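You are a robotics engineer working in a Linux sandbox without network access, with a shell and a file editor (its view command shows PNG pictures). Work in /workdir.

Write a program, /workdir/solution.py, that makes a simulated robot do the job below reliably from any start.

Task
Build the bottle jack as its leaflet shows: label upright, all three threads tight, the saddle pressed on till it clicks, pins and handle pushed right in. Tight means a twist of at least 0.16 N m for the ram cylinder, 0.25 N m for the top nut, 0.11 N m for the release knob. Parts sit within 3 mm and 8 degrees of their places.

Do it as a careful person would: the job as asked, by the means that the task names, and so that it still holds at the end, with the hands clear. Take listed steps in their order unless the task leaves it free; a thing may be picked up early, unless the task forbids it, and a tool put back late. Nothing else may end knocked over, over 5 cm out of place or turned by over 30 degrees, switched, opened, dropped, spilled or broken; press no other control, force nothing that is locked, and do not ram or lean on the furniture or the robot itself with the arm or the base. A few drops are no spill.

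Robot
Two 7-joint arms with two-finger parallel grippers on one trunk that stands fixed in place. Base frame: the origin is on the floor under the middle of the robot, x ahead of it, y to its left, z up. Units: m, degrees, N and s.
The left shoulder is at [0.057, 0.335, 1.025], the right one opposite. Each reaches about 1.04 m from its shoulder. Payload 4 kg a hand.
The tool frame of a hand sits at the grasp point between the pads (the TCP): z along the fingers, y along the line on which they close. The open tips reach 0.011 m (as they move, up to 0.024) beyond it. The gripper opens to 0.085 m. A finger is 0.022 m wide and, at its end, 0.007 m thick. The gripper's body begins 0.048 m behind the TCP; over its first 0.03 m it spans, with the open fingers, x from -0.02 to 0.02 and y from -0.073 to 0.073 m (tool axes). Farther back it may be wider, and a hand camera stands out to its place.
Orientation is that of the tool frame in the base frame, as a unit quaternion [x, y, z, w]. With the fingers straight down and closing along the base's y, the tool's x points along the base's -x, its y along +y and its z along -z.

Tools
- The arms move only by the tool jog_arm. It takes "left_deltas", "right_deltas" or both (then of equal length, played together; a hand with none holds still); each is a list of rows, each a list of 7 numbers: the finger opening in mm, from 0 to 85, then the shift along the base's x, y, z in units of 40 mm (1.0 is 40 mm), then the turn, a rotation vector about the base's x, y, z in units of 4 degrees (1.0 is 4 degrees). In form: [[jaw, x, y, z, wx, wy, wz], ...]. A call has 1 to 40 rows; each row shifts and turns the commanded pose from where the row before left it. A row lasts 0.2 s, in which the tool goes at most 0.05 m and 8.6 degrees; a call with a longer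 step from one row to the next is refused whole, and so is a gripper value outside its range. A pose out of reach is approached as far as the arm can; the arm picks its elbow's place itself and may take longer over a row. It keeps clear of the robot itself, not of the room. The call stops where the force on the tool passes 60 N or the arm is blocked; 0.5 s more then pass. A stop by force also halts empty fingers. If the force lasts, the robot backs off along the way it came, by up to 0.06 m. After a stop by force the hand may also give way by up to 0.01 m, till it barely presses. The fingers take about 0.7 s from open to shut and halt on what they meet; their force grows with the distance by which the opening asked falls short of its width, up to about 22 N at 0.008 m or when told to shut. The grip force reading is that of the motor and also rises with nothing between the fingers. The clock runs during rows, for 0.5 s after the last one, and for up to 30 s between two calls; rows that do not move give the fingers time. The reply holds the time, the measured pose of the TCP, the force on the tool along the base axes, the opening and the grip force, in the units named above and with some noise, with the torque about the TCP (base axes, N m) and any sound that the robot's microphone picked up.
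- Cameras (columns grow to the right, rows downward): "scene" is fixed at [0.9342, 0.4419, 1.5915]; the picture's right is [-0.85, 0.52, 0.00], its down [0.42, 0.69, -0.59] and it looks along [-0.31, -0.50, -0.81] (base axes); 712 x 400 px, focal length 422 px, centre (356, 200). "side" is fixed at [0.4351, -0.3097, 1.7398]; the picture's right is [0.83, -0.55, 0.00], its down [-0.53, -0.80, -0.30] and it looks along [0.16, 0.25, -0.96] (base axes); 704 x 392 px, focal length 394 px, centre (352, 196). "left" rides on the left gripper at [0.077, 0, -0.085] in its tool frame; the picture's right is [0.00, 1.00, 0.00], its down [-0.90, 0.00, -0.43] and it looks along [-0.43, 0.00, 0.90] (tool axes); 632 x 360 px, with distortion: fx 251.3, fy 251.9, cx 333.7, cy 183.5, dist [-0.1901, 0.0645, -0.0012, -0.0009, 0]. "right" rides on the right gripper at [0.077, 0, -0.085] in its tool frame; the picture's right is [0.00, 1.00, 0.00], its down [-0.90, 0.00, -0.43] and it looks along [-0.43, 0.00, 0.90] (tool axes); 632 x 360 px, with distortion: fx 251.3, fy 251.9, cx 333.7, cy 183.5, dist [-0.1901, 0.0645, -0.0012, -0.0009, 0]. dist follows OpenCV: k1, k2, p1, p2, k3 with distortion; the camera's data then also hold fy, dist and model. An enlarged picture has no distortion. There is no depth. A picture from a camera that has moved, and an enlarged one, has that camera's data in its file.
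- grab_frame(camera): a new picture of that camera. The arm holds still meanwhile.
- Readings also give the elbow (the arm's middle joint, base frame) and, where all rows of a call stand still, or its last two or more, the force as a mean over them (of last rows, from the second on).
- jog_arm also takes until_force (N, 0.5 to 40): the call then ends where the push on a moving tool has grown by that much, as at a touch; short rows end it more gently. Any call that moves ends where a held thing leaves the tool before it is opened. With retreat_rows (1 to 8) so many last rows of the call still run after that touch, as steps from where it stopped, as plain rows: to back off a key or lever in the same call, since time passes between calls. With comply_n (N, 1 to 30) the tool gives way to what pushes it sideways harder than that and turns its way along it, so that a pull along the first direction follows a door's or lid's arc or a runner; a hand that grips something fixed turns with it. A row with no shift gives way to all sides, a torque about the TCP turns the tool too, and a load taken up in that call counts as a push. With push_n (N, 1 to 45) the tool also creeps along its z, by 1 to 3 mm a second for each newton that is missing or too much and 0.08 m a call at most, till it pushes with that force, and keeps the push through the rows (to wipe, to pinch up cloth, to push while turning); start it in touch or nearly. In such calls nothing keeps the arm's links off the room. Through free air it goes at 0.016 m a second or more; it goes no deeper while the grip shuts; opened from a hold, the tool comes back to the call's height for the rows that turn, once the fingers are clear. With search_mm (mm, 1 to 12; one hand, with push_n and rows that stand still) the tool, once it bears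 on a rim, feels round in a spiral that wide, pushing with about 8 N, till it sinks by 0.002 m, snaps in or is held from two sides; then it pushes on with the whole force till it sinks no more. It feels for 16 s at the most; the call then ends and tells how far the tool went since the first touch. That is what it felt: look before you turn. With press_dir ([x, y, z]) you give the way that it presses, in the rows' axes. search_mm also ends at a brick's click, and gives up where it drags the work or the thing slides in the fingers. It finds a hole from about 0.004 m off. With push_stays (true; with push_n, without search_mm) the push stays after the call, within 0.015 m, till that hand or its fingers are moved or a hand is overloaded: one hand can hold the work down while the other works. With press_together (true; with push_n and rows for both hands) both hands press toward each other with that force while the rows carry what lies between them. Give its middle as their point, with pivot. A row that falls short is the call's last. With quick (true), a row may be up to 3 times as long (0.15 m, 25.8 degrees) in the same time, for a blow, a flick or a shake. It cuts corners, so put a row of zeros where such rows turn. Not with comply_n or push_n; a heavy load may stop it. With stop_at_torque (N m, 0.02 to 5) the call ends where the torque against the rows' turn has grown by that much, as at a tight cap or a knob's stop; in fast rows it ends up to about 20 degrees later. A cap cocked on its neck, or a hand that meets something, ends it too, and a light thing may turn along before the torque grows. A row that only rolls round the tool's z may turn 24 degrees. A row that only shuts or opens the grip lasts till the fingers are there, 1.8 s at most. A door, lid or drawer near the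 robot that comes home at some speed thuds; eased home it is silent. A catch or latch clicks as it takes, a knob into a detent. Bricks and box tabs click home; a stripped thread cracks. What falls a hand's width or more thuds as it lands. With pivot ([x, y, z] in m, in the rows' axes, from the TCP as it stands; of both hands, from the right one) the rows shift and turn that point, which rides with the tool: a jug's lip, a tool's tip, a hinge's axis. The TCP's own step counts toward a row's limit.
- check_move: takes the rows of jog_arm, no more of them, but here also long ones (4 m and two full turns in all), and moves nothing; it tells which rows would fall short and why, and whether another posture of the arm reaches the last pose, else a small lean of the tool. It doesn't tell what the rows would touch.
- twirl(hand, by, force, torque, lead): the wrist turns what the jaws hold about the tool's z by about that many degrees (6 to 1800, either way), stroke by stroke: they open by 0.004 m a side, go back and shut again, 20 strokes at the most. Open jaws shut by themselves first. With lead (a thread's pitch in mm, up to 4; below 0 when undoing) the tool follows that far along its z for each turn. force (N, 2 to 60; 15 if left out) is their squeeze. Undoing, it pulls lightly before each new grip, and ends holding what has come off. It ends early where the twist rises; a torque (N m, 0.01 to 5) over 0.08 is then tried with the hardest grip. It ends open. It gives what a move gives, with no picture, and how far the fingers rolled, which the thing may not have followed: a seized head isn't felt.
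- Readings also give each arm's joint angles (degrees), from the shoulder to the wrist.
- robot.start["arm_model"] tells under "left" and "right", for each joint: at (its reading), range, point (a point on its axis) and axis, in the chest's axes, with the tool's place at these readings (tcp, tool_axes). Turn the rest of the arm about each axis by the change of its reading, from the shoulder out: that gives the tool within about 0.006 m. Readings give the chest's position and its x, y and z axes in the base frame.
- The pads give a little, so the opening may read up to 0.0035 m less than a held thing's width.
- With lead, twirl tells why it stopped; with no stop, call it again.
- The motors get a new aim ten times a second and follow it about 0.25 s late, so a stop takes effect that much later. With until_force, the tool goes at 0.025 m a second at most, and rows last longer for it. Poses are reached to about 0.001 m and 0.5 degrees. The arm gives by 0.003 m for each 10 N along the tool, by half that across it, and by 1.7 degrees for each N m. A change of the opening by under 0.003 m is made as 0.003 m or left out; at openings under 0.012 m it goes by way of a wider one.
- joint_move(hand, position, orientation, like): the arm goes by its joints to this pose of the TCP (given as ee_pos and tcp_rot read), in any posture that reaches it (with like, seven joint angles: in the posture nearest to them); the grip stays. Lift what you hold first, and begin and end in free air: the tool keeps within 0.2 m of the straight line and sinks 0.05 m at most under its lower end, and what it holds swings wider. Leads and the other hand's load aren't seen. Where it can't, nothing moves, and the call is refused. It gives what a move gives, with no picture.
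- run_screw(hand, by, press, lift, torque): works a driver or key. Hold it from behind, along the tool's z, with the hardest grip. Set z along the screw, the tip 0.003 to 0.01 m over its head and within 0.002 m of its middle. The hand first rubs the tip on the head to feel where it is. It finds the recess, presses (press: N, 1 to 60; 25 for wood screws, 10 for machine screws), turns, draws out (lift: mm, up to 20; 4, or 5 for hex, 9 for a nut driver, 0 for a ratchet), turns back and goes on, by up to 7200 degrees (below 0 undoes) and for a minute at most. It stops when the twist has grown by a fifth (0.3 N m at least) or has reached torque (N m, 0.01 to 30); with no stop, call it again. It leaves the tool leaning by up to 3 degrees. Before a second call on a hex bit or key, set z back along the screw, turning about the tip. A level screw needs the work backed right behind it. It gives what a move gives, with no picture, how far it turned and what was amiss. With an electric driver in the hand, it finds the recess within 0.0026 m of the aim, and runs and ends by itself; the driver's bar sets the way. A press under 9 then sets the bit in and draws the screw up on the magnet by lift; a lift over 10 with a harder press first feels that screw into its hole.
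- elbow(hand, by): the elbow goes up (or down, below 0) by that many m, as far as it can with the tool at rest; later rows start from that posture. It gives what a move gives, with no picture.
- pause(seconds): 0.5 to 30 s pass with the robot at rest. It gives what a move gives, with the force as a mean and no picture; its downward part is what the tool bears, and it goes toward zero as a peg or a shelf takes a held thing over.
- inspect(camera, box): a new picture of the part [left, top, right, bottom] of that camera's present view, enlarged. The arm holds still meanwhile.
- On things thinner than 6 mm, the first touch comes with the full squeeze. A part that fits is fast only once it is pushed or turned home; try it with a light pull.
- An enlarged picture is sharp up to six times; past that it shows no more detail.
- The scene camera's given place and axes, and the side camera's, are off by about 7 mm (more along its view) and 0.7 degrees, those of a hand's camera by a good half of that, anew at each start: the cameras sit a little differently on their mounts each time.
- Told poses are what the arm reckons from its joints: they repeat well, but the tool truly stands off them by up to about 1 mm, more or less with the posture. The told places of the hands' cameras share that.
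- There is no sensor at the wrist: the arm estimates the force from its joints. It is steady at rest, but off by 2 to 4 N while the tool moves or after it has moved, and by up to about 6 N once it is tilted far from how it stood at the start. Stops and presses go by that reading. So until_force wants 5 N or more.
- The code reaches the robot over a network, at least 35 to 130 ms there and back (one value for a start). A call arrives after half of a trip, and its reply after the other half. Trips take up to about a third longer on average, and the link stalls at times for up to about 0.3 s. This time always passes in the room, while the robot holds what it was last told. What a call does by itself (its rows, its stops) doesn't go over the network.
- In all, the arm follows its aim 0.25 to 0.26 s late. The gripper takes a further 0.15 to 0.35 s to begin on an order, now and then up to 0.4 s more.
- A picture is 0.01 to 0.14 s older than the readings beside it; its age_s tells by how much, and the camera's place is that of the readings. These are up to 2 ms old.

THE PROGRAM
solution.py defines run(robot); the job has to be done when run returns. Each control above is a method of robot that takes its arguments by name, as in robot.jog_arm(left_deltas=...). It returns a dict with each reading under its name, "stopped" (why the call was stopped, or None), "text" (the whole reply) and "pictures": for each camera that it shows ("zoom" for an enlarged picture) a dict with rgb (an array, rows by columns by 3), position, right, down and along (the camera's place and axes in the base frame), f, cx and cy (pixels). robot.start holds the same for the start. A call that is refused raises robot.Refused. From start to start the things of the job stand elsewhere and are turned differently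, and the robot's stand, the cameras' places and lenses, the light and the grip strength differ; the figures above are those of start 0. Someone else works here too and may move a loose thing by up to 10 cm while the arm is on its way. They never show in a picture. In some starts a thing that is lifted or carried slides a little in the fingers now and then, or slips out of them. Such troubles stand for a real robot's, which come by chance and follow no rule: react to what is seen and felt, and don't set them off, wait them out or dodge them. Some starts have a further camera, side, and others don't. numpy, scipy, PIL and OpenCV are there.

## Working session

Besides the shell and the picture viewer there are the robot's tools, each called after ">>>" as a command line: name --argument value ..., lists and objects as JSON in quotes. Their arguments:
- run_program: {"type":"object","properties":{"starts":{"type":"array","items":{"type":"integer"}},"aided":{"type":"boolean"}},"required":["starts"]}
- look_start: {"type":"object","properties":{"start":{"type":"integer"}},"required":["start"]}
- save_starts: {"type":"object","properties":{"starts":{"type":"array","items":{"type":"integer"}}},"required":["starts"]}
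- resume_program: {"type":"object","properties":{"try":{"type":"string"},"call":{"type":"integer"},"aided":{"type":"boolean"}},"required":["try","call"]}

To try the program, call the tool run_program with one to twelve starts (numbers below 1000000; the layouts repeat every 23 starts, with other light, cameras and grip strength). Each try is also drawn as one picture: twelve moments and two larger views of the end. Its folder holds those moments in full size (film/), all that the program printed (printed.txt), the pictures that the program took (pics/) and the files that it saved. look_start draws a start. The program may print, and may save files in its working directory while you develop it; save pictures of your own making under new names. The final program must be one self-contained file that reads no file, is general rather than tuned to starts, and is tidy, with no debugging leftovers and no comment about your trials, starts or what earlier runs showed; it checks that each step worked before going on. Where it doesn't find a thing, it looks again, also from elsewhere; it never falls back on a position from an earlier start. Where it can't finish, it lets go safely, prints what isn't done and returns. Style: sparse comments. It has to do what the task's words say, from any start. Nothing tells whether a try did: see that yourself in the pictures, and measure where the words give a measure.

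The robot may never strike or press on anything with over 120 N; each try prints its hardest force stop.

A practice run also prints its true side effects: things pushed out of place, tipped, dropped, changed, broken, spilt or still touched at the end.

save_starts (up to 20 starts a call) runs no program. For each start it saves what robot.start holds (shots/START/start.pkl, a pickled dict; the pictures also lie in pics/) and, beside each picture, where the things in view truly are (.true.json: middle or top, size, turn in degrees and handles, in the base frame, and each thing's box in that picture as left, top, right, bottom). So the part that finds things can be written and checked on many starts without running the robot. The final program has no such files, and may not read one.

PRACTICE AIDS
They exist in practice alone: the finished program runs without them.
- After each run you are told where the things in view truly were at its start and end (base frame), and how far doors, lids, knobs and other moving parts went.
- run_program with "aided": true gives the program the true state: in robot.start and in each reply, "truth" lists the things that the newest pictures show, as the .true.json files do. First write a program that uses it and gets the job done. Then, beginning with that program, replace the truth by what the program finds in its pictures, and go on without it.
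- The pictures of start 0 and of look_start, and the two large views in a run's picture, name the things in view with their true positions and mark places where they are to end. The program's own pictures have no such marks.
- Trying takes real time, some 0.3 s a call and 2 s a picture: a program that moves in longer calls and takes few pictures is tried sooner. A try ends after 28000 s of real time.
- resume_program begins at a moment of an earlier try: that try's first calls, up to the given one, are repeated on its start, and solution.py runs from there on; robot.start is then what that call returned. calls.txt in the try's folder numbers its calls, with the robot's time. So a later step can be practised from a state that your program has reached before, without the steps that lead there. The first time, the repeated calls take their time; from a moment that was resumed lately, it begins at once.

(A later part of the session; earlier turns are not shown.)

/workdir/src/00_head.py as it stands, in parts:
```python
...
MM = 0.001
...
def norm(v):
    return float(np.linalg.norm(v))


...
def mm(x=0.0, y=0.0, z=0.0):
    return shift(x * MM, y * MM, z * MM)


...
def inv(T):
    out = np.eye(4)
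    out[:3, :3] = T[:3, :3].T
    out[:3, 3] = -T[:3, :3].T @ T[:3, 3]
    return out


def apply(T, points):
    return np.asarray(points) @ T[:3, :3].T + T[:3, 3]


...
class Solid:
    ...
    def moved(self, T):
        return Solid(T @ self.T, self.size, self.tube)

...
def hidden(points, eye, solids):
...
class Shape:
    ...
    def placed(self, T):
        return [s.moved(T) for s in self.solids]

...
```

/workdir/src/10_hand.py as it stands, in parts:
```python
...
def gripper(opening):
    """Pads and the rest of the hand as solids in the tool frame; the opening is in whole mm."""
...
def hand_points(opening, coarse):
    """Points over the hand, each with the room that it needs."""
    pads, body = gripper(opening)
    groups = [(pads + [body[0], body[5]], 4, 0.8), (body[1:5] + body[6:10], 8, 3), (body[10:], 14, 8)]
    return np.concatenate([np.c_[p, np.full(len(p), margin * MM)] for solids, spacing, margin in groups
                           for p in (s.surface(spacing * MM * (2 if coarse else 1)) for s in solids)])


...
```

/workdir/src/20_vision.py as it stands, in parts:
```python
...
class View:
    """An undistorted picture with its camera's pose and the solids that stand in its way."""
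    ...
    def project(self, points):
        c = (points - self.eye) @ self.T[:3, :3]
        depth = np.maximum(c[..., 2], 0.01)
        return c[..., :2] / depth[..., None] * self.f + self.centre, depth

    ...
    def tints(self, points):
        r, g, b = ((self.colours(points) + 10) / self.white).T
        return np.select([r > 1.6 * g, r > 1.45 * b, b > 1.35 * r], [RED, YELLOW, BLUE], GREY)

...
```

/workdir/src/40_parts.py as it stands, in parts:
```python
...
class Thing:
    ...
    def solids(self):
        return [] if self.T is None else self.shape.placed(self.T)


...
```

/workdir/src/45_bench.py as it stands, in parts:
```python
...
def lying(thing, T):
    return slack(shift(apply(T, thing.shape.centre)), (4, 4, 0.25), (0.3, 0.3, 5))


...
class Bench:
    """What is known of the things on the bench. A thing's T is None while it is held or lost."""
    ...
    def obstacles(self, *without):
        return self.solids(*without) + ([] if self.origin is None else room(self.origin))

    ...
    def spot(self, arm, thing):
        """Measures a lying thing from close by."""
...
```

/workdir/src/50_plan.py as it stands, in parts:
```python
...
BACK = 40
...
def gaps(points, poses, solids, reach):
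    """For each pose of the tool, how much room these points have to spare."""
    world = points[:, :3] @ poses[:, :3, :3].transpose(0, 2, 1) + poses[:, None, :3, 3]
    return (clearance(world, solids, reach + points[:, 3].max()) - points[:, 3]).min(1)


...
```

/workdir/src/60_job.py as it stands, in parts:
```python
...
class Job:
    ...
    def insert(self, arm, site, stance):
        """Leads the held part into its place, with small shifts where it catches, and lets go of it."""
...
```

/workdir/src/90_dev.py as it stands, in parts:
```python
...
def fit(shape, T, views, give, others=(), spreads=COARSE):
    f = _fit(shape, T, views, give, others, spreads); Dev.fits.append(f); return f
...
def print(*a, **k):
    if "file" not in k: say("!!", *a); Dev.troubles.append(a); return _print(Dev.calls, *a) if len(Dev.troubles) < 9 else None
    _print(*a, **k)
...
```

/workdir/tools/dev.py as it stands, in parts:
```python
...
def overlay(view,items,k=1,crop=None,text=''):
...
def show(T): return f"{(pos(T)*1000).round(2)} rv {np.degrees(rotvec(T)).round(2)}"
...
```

```bash
cd /workdir && sed -n '744,754p' runs/047_start4/calls.txt | cut -c1-400; cat runs/047_start4/printed.txt | head -20; ls runs/047_start4/pics | grep png | awk -F_ '$1>=744 && $1<=756'; cat tools/zm.py; cat tools/dev.py
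```

```text
744 1369.6 s inspect
745 1371.1 s joint_move
746 1373.6 s joint_move
747 1375.0 s jog_arm
748 1375.2 s inspect
749 1378.2 s jog_arm
750 1379.4 s jog_arm
751 1380.7 s jog_arm
752 1382.7 s jog_arm
753 1385.3 s joint_move
754 1388.0 s joint_move
169 O-ring: the O-ring is no longer in the fingers
751 plunger pin: the fingers did not close on the plunger pin
807 plunger pin: the fingers did not close on the plunger pin
861 plunger pin: the fingers did not close on the plunger pin
917 plunger pin: the fingers did not close on the plunger pin
973 plunger pin: the fingers did not close on the plunger pin
1029 plunger pin: the fingers did not close on the plunger pin
1083 plunger pin: the fingers did not close on the plunger pin
calls 1088 clock 1863 real 1990
746_zoom.png
753_zoom.png
754_zoom.png
import sys,glob
from PIL import Image, ImageDraw
run=sorted(glob.glob('runs/*_start*'))[-1] if sys.argv[1]=='-' else glob.glob(f'runs/{sys.argv[1]}_*')[0]
fs=[f for f in sorted(glob.glob(run+'/pics/*.png')) if not f.split('/')[-1].startswith('000') and ('side' not in f or len(sys.argv)>4)]
if len(sys.argv)>2: fs=eval('fs['+sys.argv[2]+']')
nc=int(sys.argv[3]) if len(sys.argv)>3 else 3
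W=Image.new('RGB',(632*nc,360*((len(fs)+nc-1)//nc)))
for j,f in enumerate(fs):
    im=Image.open(f).convert('RGB')
    im=im.rotate(180) if im.size[0]==632 else im.resize((632,360))
    ImageDraw.Draw(im).text((3,3),f.split('/')[-1],fill=(255,255,0))
    W.paste(im,((j%nc)*632,(j//nc)*360))
W.save('/tmp/m.png'); print(run,len(fs))
import sys,glob,pickle,numpy as np
from PIL import Image,ImageDraw
np.set_printoptions(precision=3, suppress=True, linewidth=200)
for f in sorted(glob.glob('/workdir/src/[0-8]*.py')): exec(compile(open(f).read(),f,'exec'))
def overlay(view,items,k=1,crop=None,text=''):
    im=Image.fromarray(view.rgb).resize((view.size[0]*k,view.size[1]*k),Image.BICUBIC); d=ImageDraw.Draw(im)
    for it in items:
        T,e=it[1],it[0]
        if isinstance(e,Shape): e=e.seen(T,view.eye,view.screens+list(it[2] if len(it)>2 else []))
        uv=(view.project(apply(T,e.at))[0]+0.5)*k
        for u,v in uv: d.rectangle([u-1,v-1,u,v],fill=(0,255,0))
    if crop: im=im.crop([c*k for c in crop])
    if view.size[0]==632: im=im.rotate(180)
    ImageDraw.Draw(im).text((3,3),text,fill=(255,255,0))
    return im
def sheet(ims,nc=3,out='/tmp/m.png',scale=1):
    w=max(i.size[0] for i in ims); h=max(i.size[1] for i in ims)
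    W=Image.new('RGB',(w*nc,h*((len(ims)+nc-1)//nc)))
    for j,im in enumerate(ims): W.paste(im,((j%nc)*w,(j//nc)*h))
    if scale!=1: W=W.resize((int(W.size[0]*scale),int(W.size[1]*scale)),Image.LANCZOS)
    W.save(out)
def show(T): return f"{(pos(T)*1000).round(2)} rv {np.degrees(rotvec(T)).round(2)}"
from scipy.optimize import least_squares
def toolpose(pic): return camera_pose(pic)@inv(MOUNT)
def mkview(e,D=None):
    D=EYE if D is None else D
    tool=toolpose(e['pic']); pads,body=gripper(int(round(e['w']*1000)))
    v=View(e['pic'],tool@D@MOUNT,[s.moved(tool) for s in pads+body[:-3]]); v.tool=tool
    return v
import builtins
def dimfit(build,P,free,T,views,give,cam=False,spreads=(2,1.2,.7,.4,.25,.2),others=(),eps=0.3,D=None,quiet=False):
    """free dims + pose (+ camera correction) + per-picture shift"""
    P=dict(P); D=EYE.copy() if D is None else D; T0=T.copy(); P0=dict(P)
    groups={}; gi=[groups.setdefault(tuple(np.round(pos(v.tool),3)),len(groups)) for v in views]
    E=np.zeros((len(groups),3))
    for sp in np.repeat(spreads,2):
        sh=build(**P); rows=[]; rhs=[]; ws=[]
        dd=[]
        for k in free:
            for h in (0.003,-0.003):
                s2=build(**{**P,k:P[k]+h})
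                if len(s2.at)==len(sh.at): break
            dd.append((s2.at-sh.at)/h)
        index={tuple(a):i for i,a in enumerate(np.c_[sh.at,sh.along])}
        n=6+len(free)+6+3*len(groups); sc=[]
        for v,g in zip(views,gi):
            if cam: v.T=v.tool@D@MOUNT
            base=v.T.copy(); v.T=shift(E[g])@v.T
            e=sh.seen(T,v.eye,[*v.screens,*others]); ins=v.lay(T,e)[4]
            J,off,w,sure=match(v,T,e,sp*MM); v.T=base
            if not len(off): continue
            ids=np.array([index[tuple(a)] for a in np.c_[e.at,e.along][ins]])
            A=np.zeros((len(off),n)); A[:,:6]=J
            for j,d in enumerate(dd): A[:,6+j]=(J[:,:3]*d[ids]).sum(1)
            if cam:
                M=inv(v.tool@D)@T; pl=J[:,:3]@M[:3,:3].T; at=apply(M,e.at[ins]); A[:,6+len(free):12+len(free)]=-np.c_[pl,np.cross(at,pl)]
            A[:,12+len(free)+3*g:15+len(free)+3*g]=-J[:,:3]@T[:3,:3].T
            rows.append(A); rhs.append(off); ws.append(w*sure/(6*MM*(sp*MM)**2)); sc.append(w@sure/w.sum())
        A=np.vstack(rows); b=np.concatenate(rhs); w=np.concatenate(ws)
        pr=1/np.r_[np.maximum(give,1e-6),[3.]*len(free),slack(4,4,4,.5,.5,.5),[eps*MM]*E.size]**2
        x0=np.r_[twist_of(inv(T0)@T),[P[k]-P0[k] for k in free],twist_of(D),E.ravel()]
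        H=A.T@(A*w[:,None])+np.diag(pr); x=np.linalg.solve(H,A.T@(w*b)-pr*x0)
        T=T@from_twist(x[:6])
        for j,k in enumerate(free): P[k]+=x[6+j]
        if cam: D=D@from_twist(x[6+len(free):12+len(free)])
        E+=x[12+len(free):].reshape(-1,3)
    sd=np.sqrt(np.diag(np.linalg.inv(H)))
    if not quiet:
        print('T',show(T),'score',np.round(sc,2)); print('  ',' '.join(f"{k}={P[k]:.2f}({sd[6+j]:.2f})" for j,k in enumerate(free)))
        if cam: print('D',show(D),'\nE',(E*1000).round(2).tolist())
    return P,T,D
def sift_calib(es,eps=0.25):
    sift=cv2.SIFT_create(contrastThreshold=0.008,enable_precise_upscale=True); F=[]; groups={}
    for e in es:
        v=mkview(e); g=cv2.cvtColor(v.rgb,cv2.COLOR_RGB2GRAY)
        k,d=sift.detectAndCompute(g,None); uv=np.array([p.pt for p in k]); sz=np.array([p.size for p in k])
        ray=unit(np.c_[(uv-v.centre)/v.f,np.ones(len(uv))])
        ok=~hidden(v.eye+ray@v.T[:3,:3].T*0.3,v.eye,v.screens)&(sz/v.f<0.02)
        d=np.sqrt(d/d.sum(1,keepdims=True))
        F.append((groups.setdefault(tuple(np.round(pos(v.tool),3)),len(groups)),v.tool,ray[ok]@MOUNT[:3,:3].T,d[ok]))
    M=[]
    for i,a in enumerate(F):
        for b in F[:i]:
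            if a[0]==b[0]: continue
            s=a[3]@b[3].T; j=s.argmax(1); o=np.sort(s,1); good=(np.sqrt(2-2*o[:,-1].clip(0,1))<0.8*np.sqrt(2-2*o[:,-2].clip(0,1)))&(s.argmax(0)[j]==np.arange(len(j)))
            for k in np.flatnonzero(good): M.append((a[0],b[0],a[1],b[1],a[2][k],b[2][j[k]]))
    ga,gb,Ta,Tb,ra,rb=map(np.array,zip(*M)); n=len(groups)
    def res(x,full=False):
        D=from_twist(x[:6]); E=x[6:].reshape(-1,3); c=apply(D,pos(MOUNT))
        def f(T,r,g): return T[:,:3,:3]@c+T[:,:3,3]+E[g], np.einsum('nij,nj->ni',T[:,:3,:3],r@D[:3,:3].T)
        (oa,da),(ob,db)=f(Ta,ra,ga),f(Tb,rb,gb); nn=unit(np.cross(da,db))
        r=((oa-ob)*nn).sum(1)
        if full:
            t=(np.cross(ob-oa,db)*nn).sum(1)/np.linalg.norm(np.cross(da,db),axis=1); return r,oa+da*t[:,None]
        return r
    x=np.zeros(6+3*n); pr=np.r_[slack(4,4,4,.5,.5,.5),[eps*MM]*(3*n)]
    for s in (6,3,1.5,.7,.4,.25,.2,.2):
        r,Pt=res(x,True); w=((Pt[:,2]>0.72)&(Pt[:,2]<1.05))/(1+(r/(s*MM))**2)/(s*MM)
        o=least_squares(lambda x:np.r_[res(x)*w,x/pr],x,x_scale=pr); x=o.x
    r,Pt=res(x,True); inl=abs(r)<0.5*MM
    sd=np.sqrt(np.diag(np.linalg.inv(o.jac.T@o.jac)))
    print('matches',len(r),'inl',inl.sum(),'rms',r[inl].std()*1000,'D',show(from_twist(x[:6])),'sd',sd[:3]*1000,np.degrees(sd[3:6])); print('E',(x[6:]*1000).round(2).reshape(-1,3).tolist())
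    z=Pt[inl][:,2]; print('z hist',[(round(b,4),c) for c,b in zip(*np.histogram(z,np.arange(.73,.765,.001))) if c>8])
    return from_twist(x[:6])
def rectify(v,T,ext,ppm=8,grid=5,text=''):
    """picture of the plane z=0 of T; ext=(x0,x1,y0,y1) mm; x to the right, y up"""
    x0,x1,y0,y1=ext; xs=x0+(np.arange(int((x1-x0)*ppm))+.5)/ppm; ys=y1-(np.arange(int((y1-y0)*ppm))+.5)/ppm
    G=np.stack([*np.meshgrid(xs,ys),np.zeros((len(ys),len(xs)))],-1)*MM
    uv=v.project(apply(T,G))[0].astype(np.float32)
    im=Image.fromarray(cv2.remap(v.rgb,uv,None,cv2.INTER_CUBIC)); d=ImageDraw.Draw(im)
    for x in np.arange(np.ceil(x0/grid)*grid,x1,grid):
        for y in np.arange(np.ceil(y0/grid)*grid,y1,grid):
            u,w=(x-x0)*ppm-.5,(y1-y)*ppm-.5; d.line([u-2,w,u+2,w],fill=(0,255,0)); d.line([u,w-2,u,w+2],fill=(0,255,0))
        if x%(2*grid)==0: d.text(((x-x0)*ppm-5,im.size[1]-11),f'{x:.0f}',fill=(0,255,255))
    for y in np.arange(np.ceil(y0/grid/2)*grid*2,y1,grid*2): d.text((1,(y1-y)*ppm-6),f'{y:.0f}',fill=(0,255,255))
    d.text((25,2),text,fill=(255,255,0))
    return im
def sweep(views,T,rs,zs,n=72):
    a=np.arange(n)*2*np.pi/n; R,Zs,A=np.meshgrid(rs,zs,a); acc=np.zeros(R.shape[:2]); cnt=np.zeros(R.shape[:2])
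    P=apply(T,np.stack([R*np.cos(A),R*np.sin(A),Zs],-1)*MM); Tn=np.stack([-np.sin(A),np.cos(A),0*A],-1)@T[:3,:3].T
    for v in views:
        uv=v.project(P)[0]; t=unit(v.project(P+Tn*1e-4)[0]-uv); ins=v.inside(uv)
        m=uv.reshape(len(zs),-1,2).astype(np.float32)
        gx,gy=(cv2.remap(g,m,None,cv2.INTER_LINEAR).reshape(*R.shape,3) for g in v.slopes(0))
        ac=np.linalg.norm(gx*t[...,1:]-gy*t[...,:1],axis=-1); al=np.linalg.norm(gx*t[...,:1]+gy*t[...,1:],axis=-1)
        s=np.sqrt(np.maximum(ac-4*al,0)); acc+=(s*ins).sum(-1); cnt+=ins.sum(-1)
    return acc/np.maximum(cnt,20)
def profile(views,T,rr,zr,search=2,ppm=12,text='',top=10):
    from scipy.ndimage import maximum_filter
    rs=np.arange(*rr,0.4); zs=np.arange(*zr,0.5)
    for st in ((search/2,search/4,.2,.1) if search else ()):
        c=[(np.sort(sweep(views,T@mm(x*st,y*st),rs,zs,36).ravel())[-6:].mean(),x,y) for x in(-1,0,1) for y in(-1,0,1)]
        _,x,y=max(c); T=T@mm(x*st,y*st)
    rs=np.arange(*rr,0.1); zs=np.arange(*zr,0.2); S=sweep(views,T,rs,zs)
    pk=np.argwhere((S==maximum_filter(S,(7,7)))&(S>0.4*S.max())); pk=sorted(pk,key=lambda p:-S[tuple(p)])[:top]
    print(text,(pos(T)*1000).round(2),' '.join(f"({rs[j]:.1f},{zs[i]:.1f}):{S[i,j]:.1f}" for i,j in sorted(pk,key=lambda p:-p[1])))
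    im=cv2.applyColorMap((S[::-1]/S.max()*255).astype(np.uint8),cv2.COLORMAP_INFERNO)[...,::-1]
    im=Image.fromarray(im).resize((int((rr[1]-rr[0])*ppm),int((zr[1]-zr[0])*ppm)),Image.BILINEAR); d=ImageDraw.Draw(im)
    for r in range(int(np.ceil(rr[0]/5)*5),int(rr[1]),5):
        d.text(((r-rr[0])*ppm,im.size[1]-11),str(r),fill=(0,255,255))
        for z in range(int(np.ceil(zr[0]/5)*5),int(zr[1]),5): d.point(((r-rr[0])*ppm,(zr[1]-z)*ppm),fill=(0,255,0)); d.text((0,(zr[1]-z)*ppm-5),str(z),fill=(0,255,255))
    d.text((25,2),text,fill=(255,255,0))
    return im
def load_survey(run):
    d=pickle.load(open(f'{run}/survey.pkl','rb')); vs=[]
    for n in('left','right'):
        e=d[n]; pads,body=gripper(85)
        v=View(dict(rgb=e['rgb'],f=e['f'],cx=e['centre'][0]+.5,cy=e['centre'][1]+.5),e['T'],[s.moved(e['tool']) for s in pads+body[:-3]]); v.blank=e['blank']; vs.append(v)
    return vs,d['truth']
```

```bash
cd /workdir && python3 -c "
from PIL import Image
import glob
fs=['runs/047_start4/pics/%s_zoom.png'%n for n in ('718','746','802')]
import os
fs=[f for f in fs if os.path.exists(f)]
print(fs)
W=Image.new('RGB',(632*len(fs),360))
for j,f in enumerate(fs): W.paste(Image.open(f).rotate(180),(632*j,0))
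W.save('/tmp/m.png')"; ls runs/047_start4/pics | grep png | awk -F_ '$1>=712 && $1<=722 || $1>=795 && $1<=806'
```

```text
['runs/047_start4/pics/746_zoom.png']
721_zoom.png
795_zoom.png
800_zoom.png
801_zoom.png
805_zoom.png
```

View /tmp/m.png

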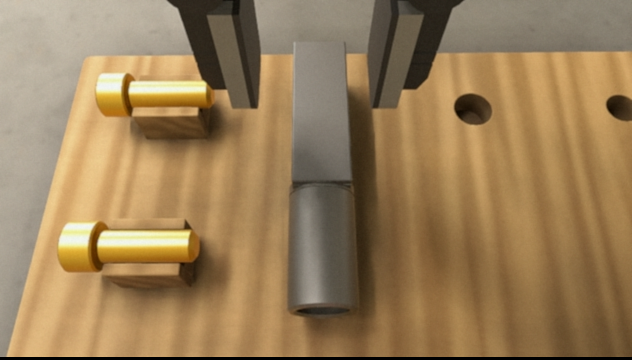

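```bash
cd /workdir && cat > tools/rec.py <<'EOF'
import sys,os
sys.path.insert(0,'/workdir/tools')
from dev import *
class Rec:
    def __init__(s,run):
        s.dir=sorted(glob.glob('/workdir/runs/*_start*'))[-1] if run=='-' else glob.glob(f'/workdir/runs/{run}_*')[0]
        s.rec=pickle.load(open(s.dir+'/rec.pkl','rb'))
        fs=sorted(glob.glob(s.dir+'/pics/*_zoom.png'),key=lambda f:int(os.path.basename(f).split('_')[0]))
        s.shots=[r for r in s.rec if r['kind']=='shot']
        if len(fs)!=len(s.shots): print('count',len(fs),len(s.shots))
        for r,f in zip(s.shots[::-1],fs[::-1]): r['file']=f
        s.by={r['call']:r for r in s.shots}
    def view(s,call):
        r=s.by[call]; pads,body=gripper(int(round(r['opening'])))
        v=View(dict(rgb=np.array(Image.open(r['file']).convert('RGB')),f=r['f'],cx=r['centre'][0]+.5,cy=r['centre'][1]+.5),r['T'],[x.moved(r['tool']) for x in pads+body[:-3]],r['white'])
        v.tool=r['tool']; v.truth=r['truth']; return v
    def bench(s,call):
        b=Bench()
        r=[r for r in s.rec if 'state' in r and r['call']<=call][-1]
        for n,(T,f) in r['state'].items(): b.things[n].T,b.things[n].fitted=T,f
        b.origin=b.base.T; return b
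    def sheet(s,calls,nc=3):
        ims=[]
        for c in calls:
            c=min(s.by,key=lambda k:abs(k-c)); ims.append(overlay(s.view(c),[],text=str(c)))
        sheet(ims,nc)
if __name__=='__main__':
    Rec(sys.argv[1]).sheet([int(a) for a in sys.argv[2:]],min(3,len(sys.argv)-2))
EOF
python3 tools/rec.py 047 720 748 733 744 169 804; sed -E 's/np\.float64\(([^)]*)\)/\1/g' runs/047_start4/log.txt | grep -v identify | awk '$1<690' | cut -c1-170 | grep -E "PLAN|squeeze|!!|height|let go|press|survey|label" 
```

```text
  60    17   label -96 True True
  64    17 survey 56s missing []
  64    17 PLAN release knob to goal right tilt 0/0 w25 cost 1.0 0s
  81    94   squeeze 24.8 35.7 F [ 0.   0.2 -0.6] off [ 0.1  0.  -0.1]
  90   111   let go at [-0.1  0.3  3.4] F [1.3 1.6 0. ]
  97   117  height release knob 5.9 s0.6/0.65x3 e[1.  0.6 2.1] y-95 t0
 148   326  height release knob 2.2 s0.61/0.63x2 e[0.6 0.5 1.2] y-95 t0
 148   326 PLAN O-ring to goal left tilt 0/0 w55.2 cost 0.9 0s
 163   361   squeeze 56.0 1.8 F [ 0.8 -0.2  1.8] off [-0.1 -0.1  0.4]
 169   368 !! O-ring: the O-ring is no longer in the fingers
 204   397   label -95 True True
 248   397 survey 50s missing ['plunger']
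 248   397 PLAN O-ring to goal left tilt 0/0 w55.2 cost 1.9 0s
 262   461   squeeze 55.6 1.1 F [ 0.5 -1.6  2.8] off [0.1 0.3 0.7]
 269   474   let go at [ 0.2  0.2 20.1] F [-1.  -0.2  1. ]
 273   478  height O-ring 1.1 s0.75/0.75x3 e[-1.  -0.1  0.8] y180 t0
 273   478 PLAN ram cylinder to goal left tilt 45/45 w31.8 cost 2.2 0s
 282   496   squeeze 31.6 35.9 F [-0.8 -0.5  2.1] off [0.5 0.  0.1]
 291   516   let go at [-0.3  0.4  4.7] F [ 0.2 -1.3  1.8]
 304   540  height ram cylinder 3.7 s0.58/0.59x3 e[-0.8 -0.7 -2.7] y159 t0
 312   661  height ram cylinder 0.0 s0.66/0.67x2 e[ 0.  -0.5 -1.3] y159 t0
 312   661 PLAN oil tank to goal left tilt 15/15 w55.6 cost 0.6 0s
 323   687   squeeze 55.6 35.2 F [-1.9  1.2  4.2] off [ 0.4 -0.3  0.4]
 335   718   let go at [ 0.2 -0.7  0.3] F [-0.5 -0.2 -0.7]
 339   721  height oil tank 0.8 s0.73/0.73x2 e[ 0.6  0.1 -1. ] y-91 t0
 347   738   label 1 True True
 347   738 PLAN ram to goal left tilt 15/15 w24 cost 1.1 0s
 359   765   squeeze 24.0 36.1 F [-1.7  1.   3.4] off [0.3 0.3 0.2]
 367   784   let go at [-0.1  0.5  1.5] F [-1.5  1.2  2.7]
 371   787  height ram 1.3 s0.61/0.61x3 e[-0.4 -0.6  0.1] y-77 t0
 371   787 PLAN top nut to goal left tilt 0/0 w44 cost 0.9 0s
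 379   804   squeeze 44.0 36.4 F [-2.5 -0.3  2.4] off [-0.   0.2  0.5]
 392   832   let go at [0.4 0.  5. ] F [-2.9 -0.8  1. ]
 404   854  height top nut 4.9 s0.68/0.68x3 e[-0.8 -0.4  0.1] y-121 t0
 412   970  height top nut 1.0 s0.7/0.71x2 e[-0.1  0.2 -0.1] y-175 t0
 412   970 PLAN wiper ring to goal left tilt 0/0 w32.7 cost 2.2 0s
 419   983   squeeze 33.2 1.2 F [-1.6 -1.6  2.7] off [-0.2 -0.2  0.3]
 426   996   let go at [ 0.7 -0.  13.2] F [-2.5 -0.9  3.6]
 430   999  height wiper ring 9.7 s0.33/0.61x3 e[-0.3  0.8 -5.1] y0 t21
 430   999 PLAN saddle to goal right tilt 0/0 w36 cost 2.0 0s
 440  1021   squeeze 35.6 35.8 F [0.1 1.2 1.2] off [-0.   0.  -0.2]
 451  1039   let go at [0.5 0.3 2.5] F [0.5 0.6 1.1]
 455  1043  height saddle 2.8 s0.78/0.78x3 e[ 0.3 -0.9  1. ] y-58 t3
 468  1076  press saddle (20, 12) 0.5
 470  1076  height saddle -1.5 s0.58/0.58x1 e[ 0.4 -0.5 -2.3] y-58 t0
 532  1103 survey 42s missing ['plunger']
 588  1130 survey 47s missing ['plunger']
 628  1157 survey 24s missing []
 628  1157 PLAN plunger to goal right tilt 0/0 w12 cost 0.5 0s
 645  1209   squeeze 12.0 36.0 F [0.  0.8 0. ] off [ 0.6 -0.   0.2]
 652  1221   let go at [ 0.4 -0.2  1.4] F [ 0.5  0.2 -1.6]
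 656  1224  height plunger 2.8 s0.71/0.71x3 e[ 0.3 -1.2  2.1] y-90 t0
 670  1256  press plunger (6, 2.5) 0.9
 672  1256  height plunger 2.1 s0.73/0.73x3 e[-0.5 -0.3  0.9] y-90 t0
 679  1267  press plunger (6, 2.5) 1.0
 681  1267  height plunger 1.7 s0.73/0.73x3 e[-0.3 -0.3  0.4] y-90 t0
 681  1267 PLAN lever to goal right tilt 0/0 w19 cost 0.6 0s
```

View /tmp/m.png

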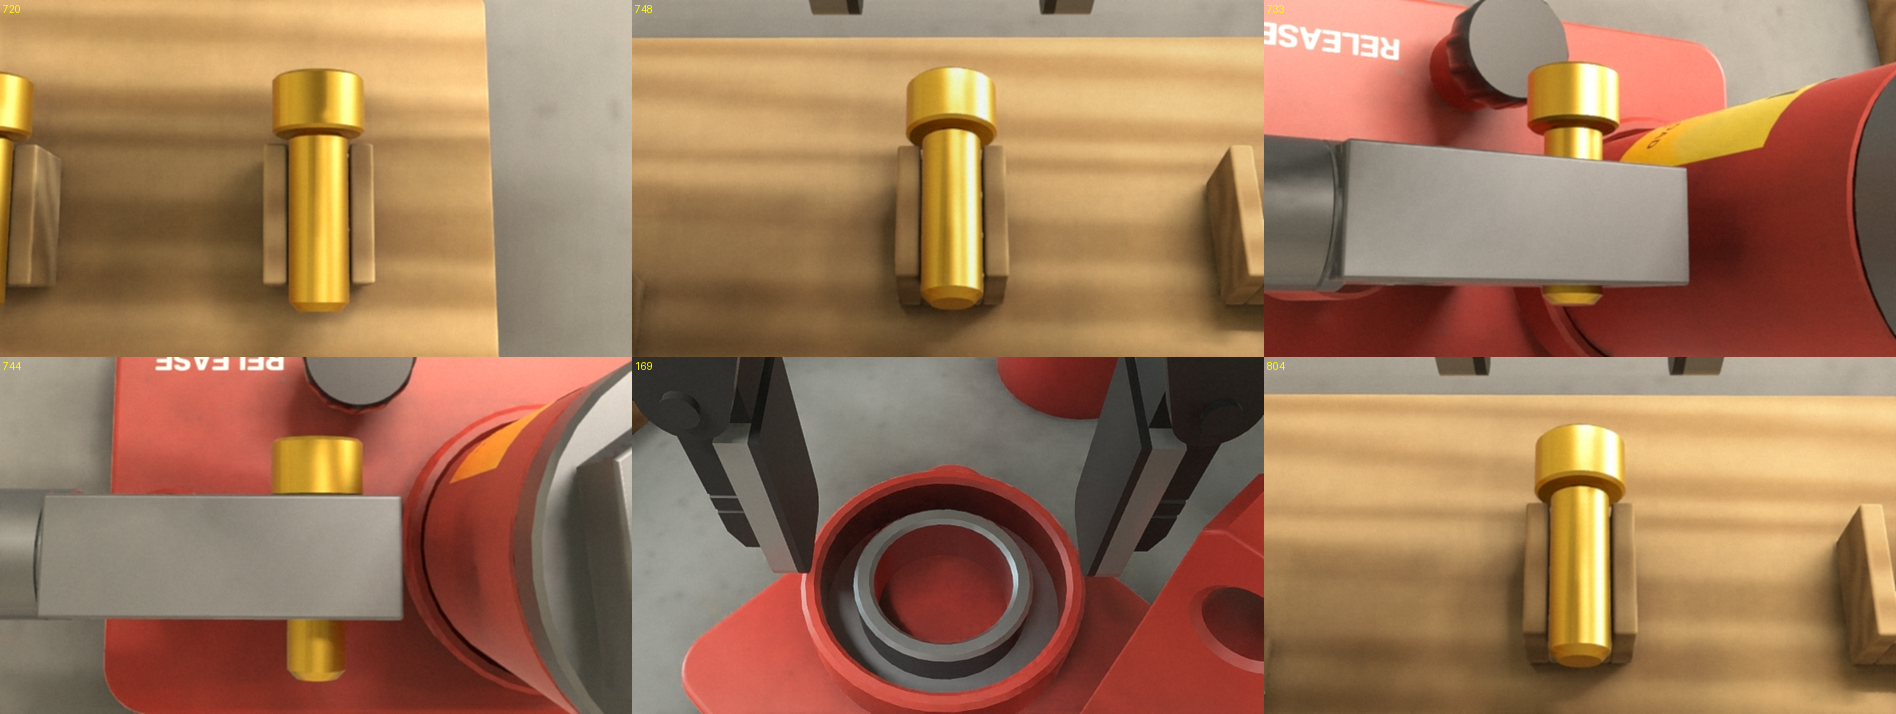

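```bash
cd /workdir && export OMP_NUM_THREADS=1 OPENBLAS_NUM_THREADS=1 && cat > /tmp/a.py <<'EOF'
import sys; sys.path.insert(0,'/workdir/tools')
from rec import *
R=Rec('047')
for c,n in ((720,'post pin'),(748,'plunger pin')):
    v=R.view(c); b=R.bench(c); p=b.things[n]; b.spot(type('A',(),{'shoot':lambda s,*a:v})(),p)
    tool=v.tool@mm(z=BACK)
    print(n,'tcp in pin frame',show(inv(p.T)@tool), 'gap closed',gaps(hand_points(16,False),tool[None],b.obstacles(p),6*MM)*1000)
# plunger zooms
b=R.bench(60); 
b2=R.bench(640); p=b2.things['plunger']; T=p.T
ims=[]
for c,r in R.by.items():
    if c>630: break
    v=R.view(c); uv=v.project(apply(T,p.shape.centre)[None])[0][0]
    if v.f>1100 and norm(uv-v.size/2)<40:
        f=fit(p.shape,T,[v],lying(p,T),b2.solids(p),(2,1,.6,.4))
        skin=apply(f.T,p.shape.hull); shows=~hidden(skin,v.eye,p.shape.placed(f.T)+b2.solids(p))
        print(c,round(f.score,2),np.bincount(v.tints(skin[shows]),minlength=4),v.white)
        if len(ims)<6: ims.append(overlay(v,[(p.shape,f.T,b2.solids(p))],text=str(c)))
sheet(ims)
EOF
python3 /tmp/a.py
```

```text
post pin tcp in pin frame [19.48 -0.75 48.23] rv [ 142.66   -0.22 -109.69] gap closed [-0.4]
plunger pin tcp in pin frame [20.73 -0.28 40.49] rv [-127.31    0.13  127.18] gap closed [-1.977]Traceback (most recent call last):
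  File "/tmp/a.py", line 14, in <module>
    v=R.view(c); uv=v.project(apply(T,p.shape.centre)[None])[0][0]
                              ~~~~~^^^^^^^^^^^^^^^^^^
  File "/workdir/src/00_head.py", line 64, in apply
    return np.asarray(points) @ T[:3, :3].T + T[:3, 3]
                                ~^^^^^^^^
TypeError: 'NoneType' object is not subscriptable
```

View /tmp/m.png

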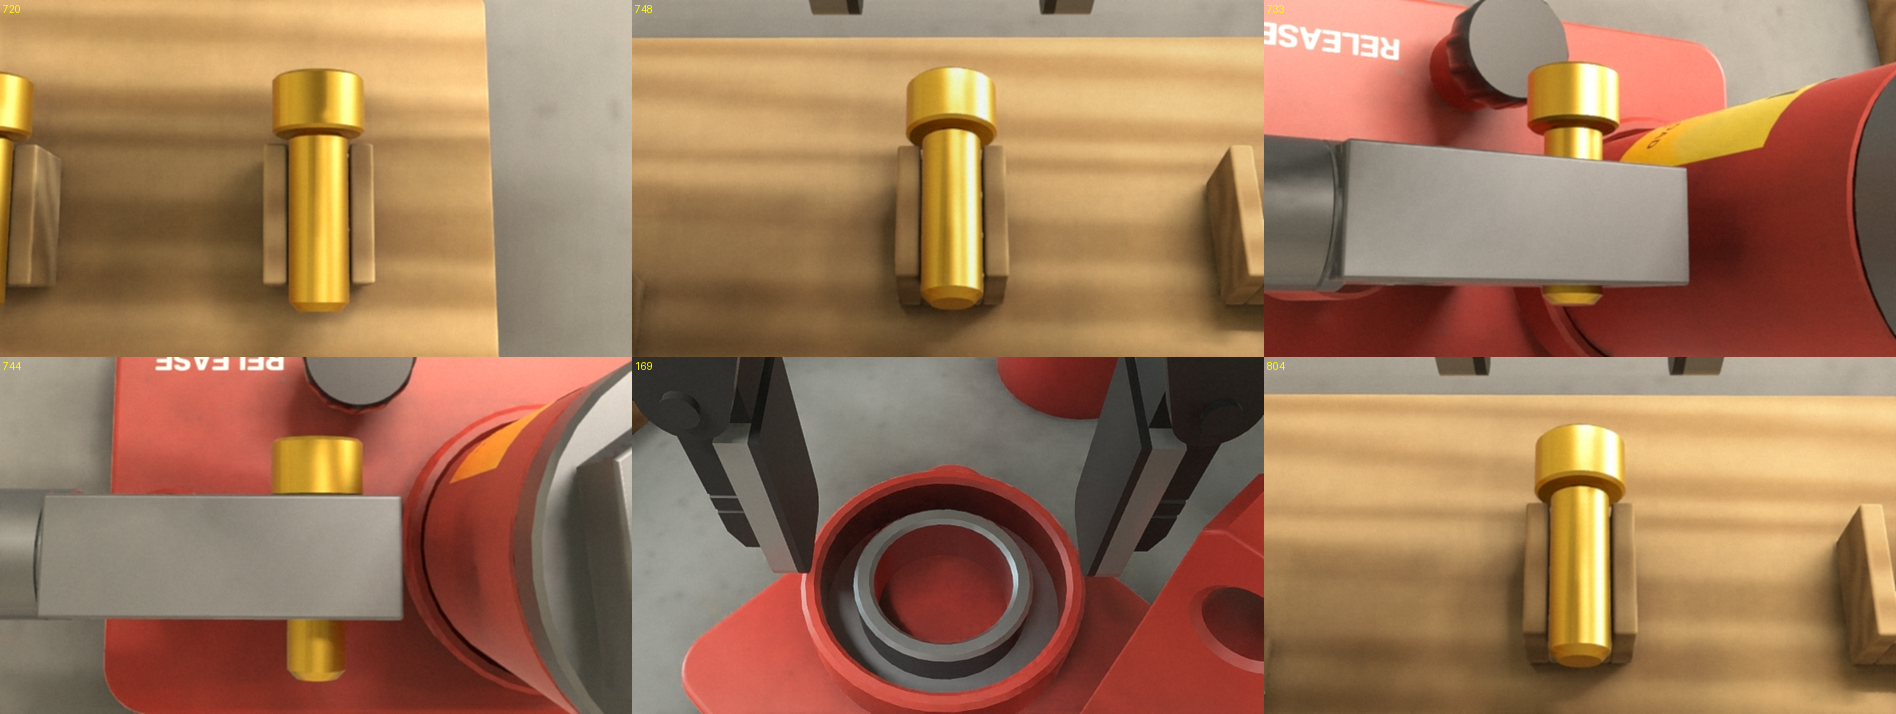

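```bash
cd /workdir && export OMP_NUM_THREADS=1 OPENBLAS_NUM_THREADS=1 && sed -i 's/b2=R.bench(640)/b2=R.bench(644)/' /tmp/a.py && python3 /tmp/a.py
```

```text
post pin tcp in pin frame [19.48 -0.75 48.23] rv [ 142.66   -0.22 -109.69] gap closed [-0.4]
plunger pin tcp in pin frame [20.73 -0.28 40.49] rv [-127.31    0.13  127.18] gap closed [-1.977]
45 0.63 [35  0 48  0] [156. 159. 152.]
46 0.63 [29  0 58  0] [177. 169. 154.]
217 0.65 [35  0 55  0] [156. 159. 152.]
218 0.63 [23  0 56  0] [167. 159. 144.]
219 0.65 [35  0 55  0] [156. 159. 152.]
220 0.62 [21  0 58  0] [167. 159. 144.]
499 0.6 [39  0 44  0] [167. 171. 163.]
500 0.65 [21  0 60  0] [184. 177. 160.]
555 0.6 [37  0 53  0] [162. 165. 158.]
556 0.65 [15  0 64  0] [180. 173. 158.]
611 0.63 [36  0 47  0] [159. 162. 155.]
612 0.63 [27  0 60  0] [180. 172. 157.]
```

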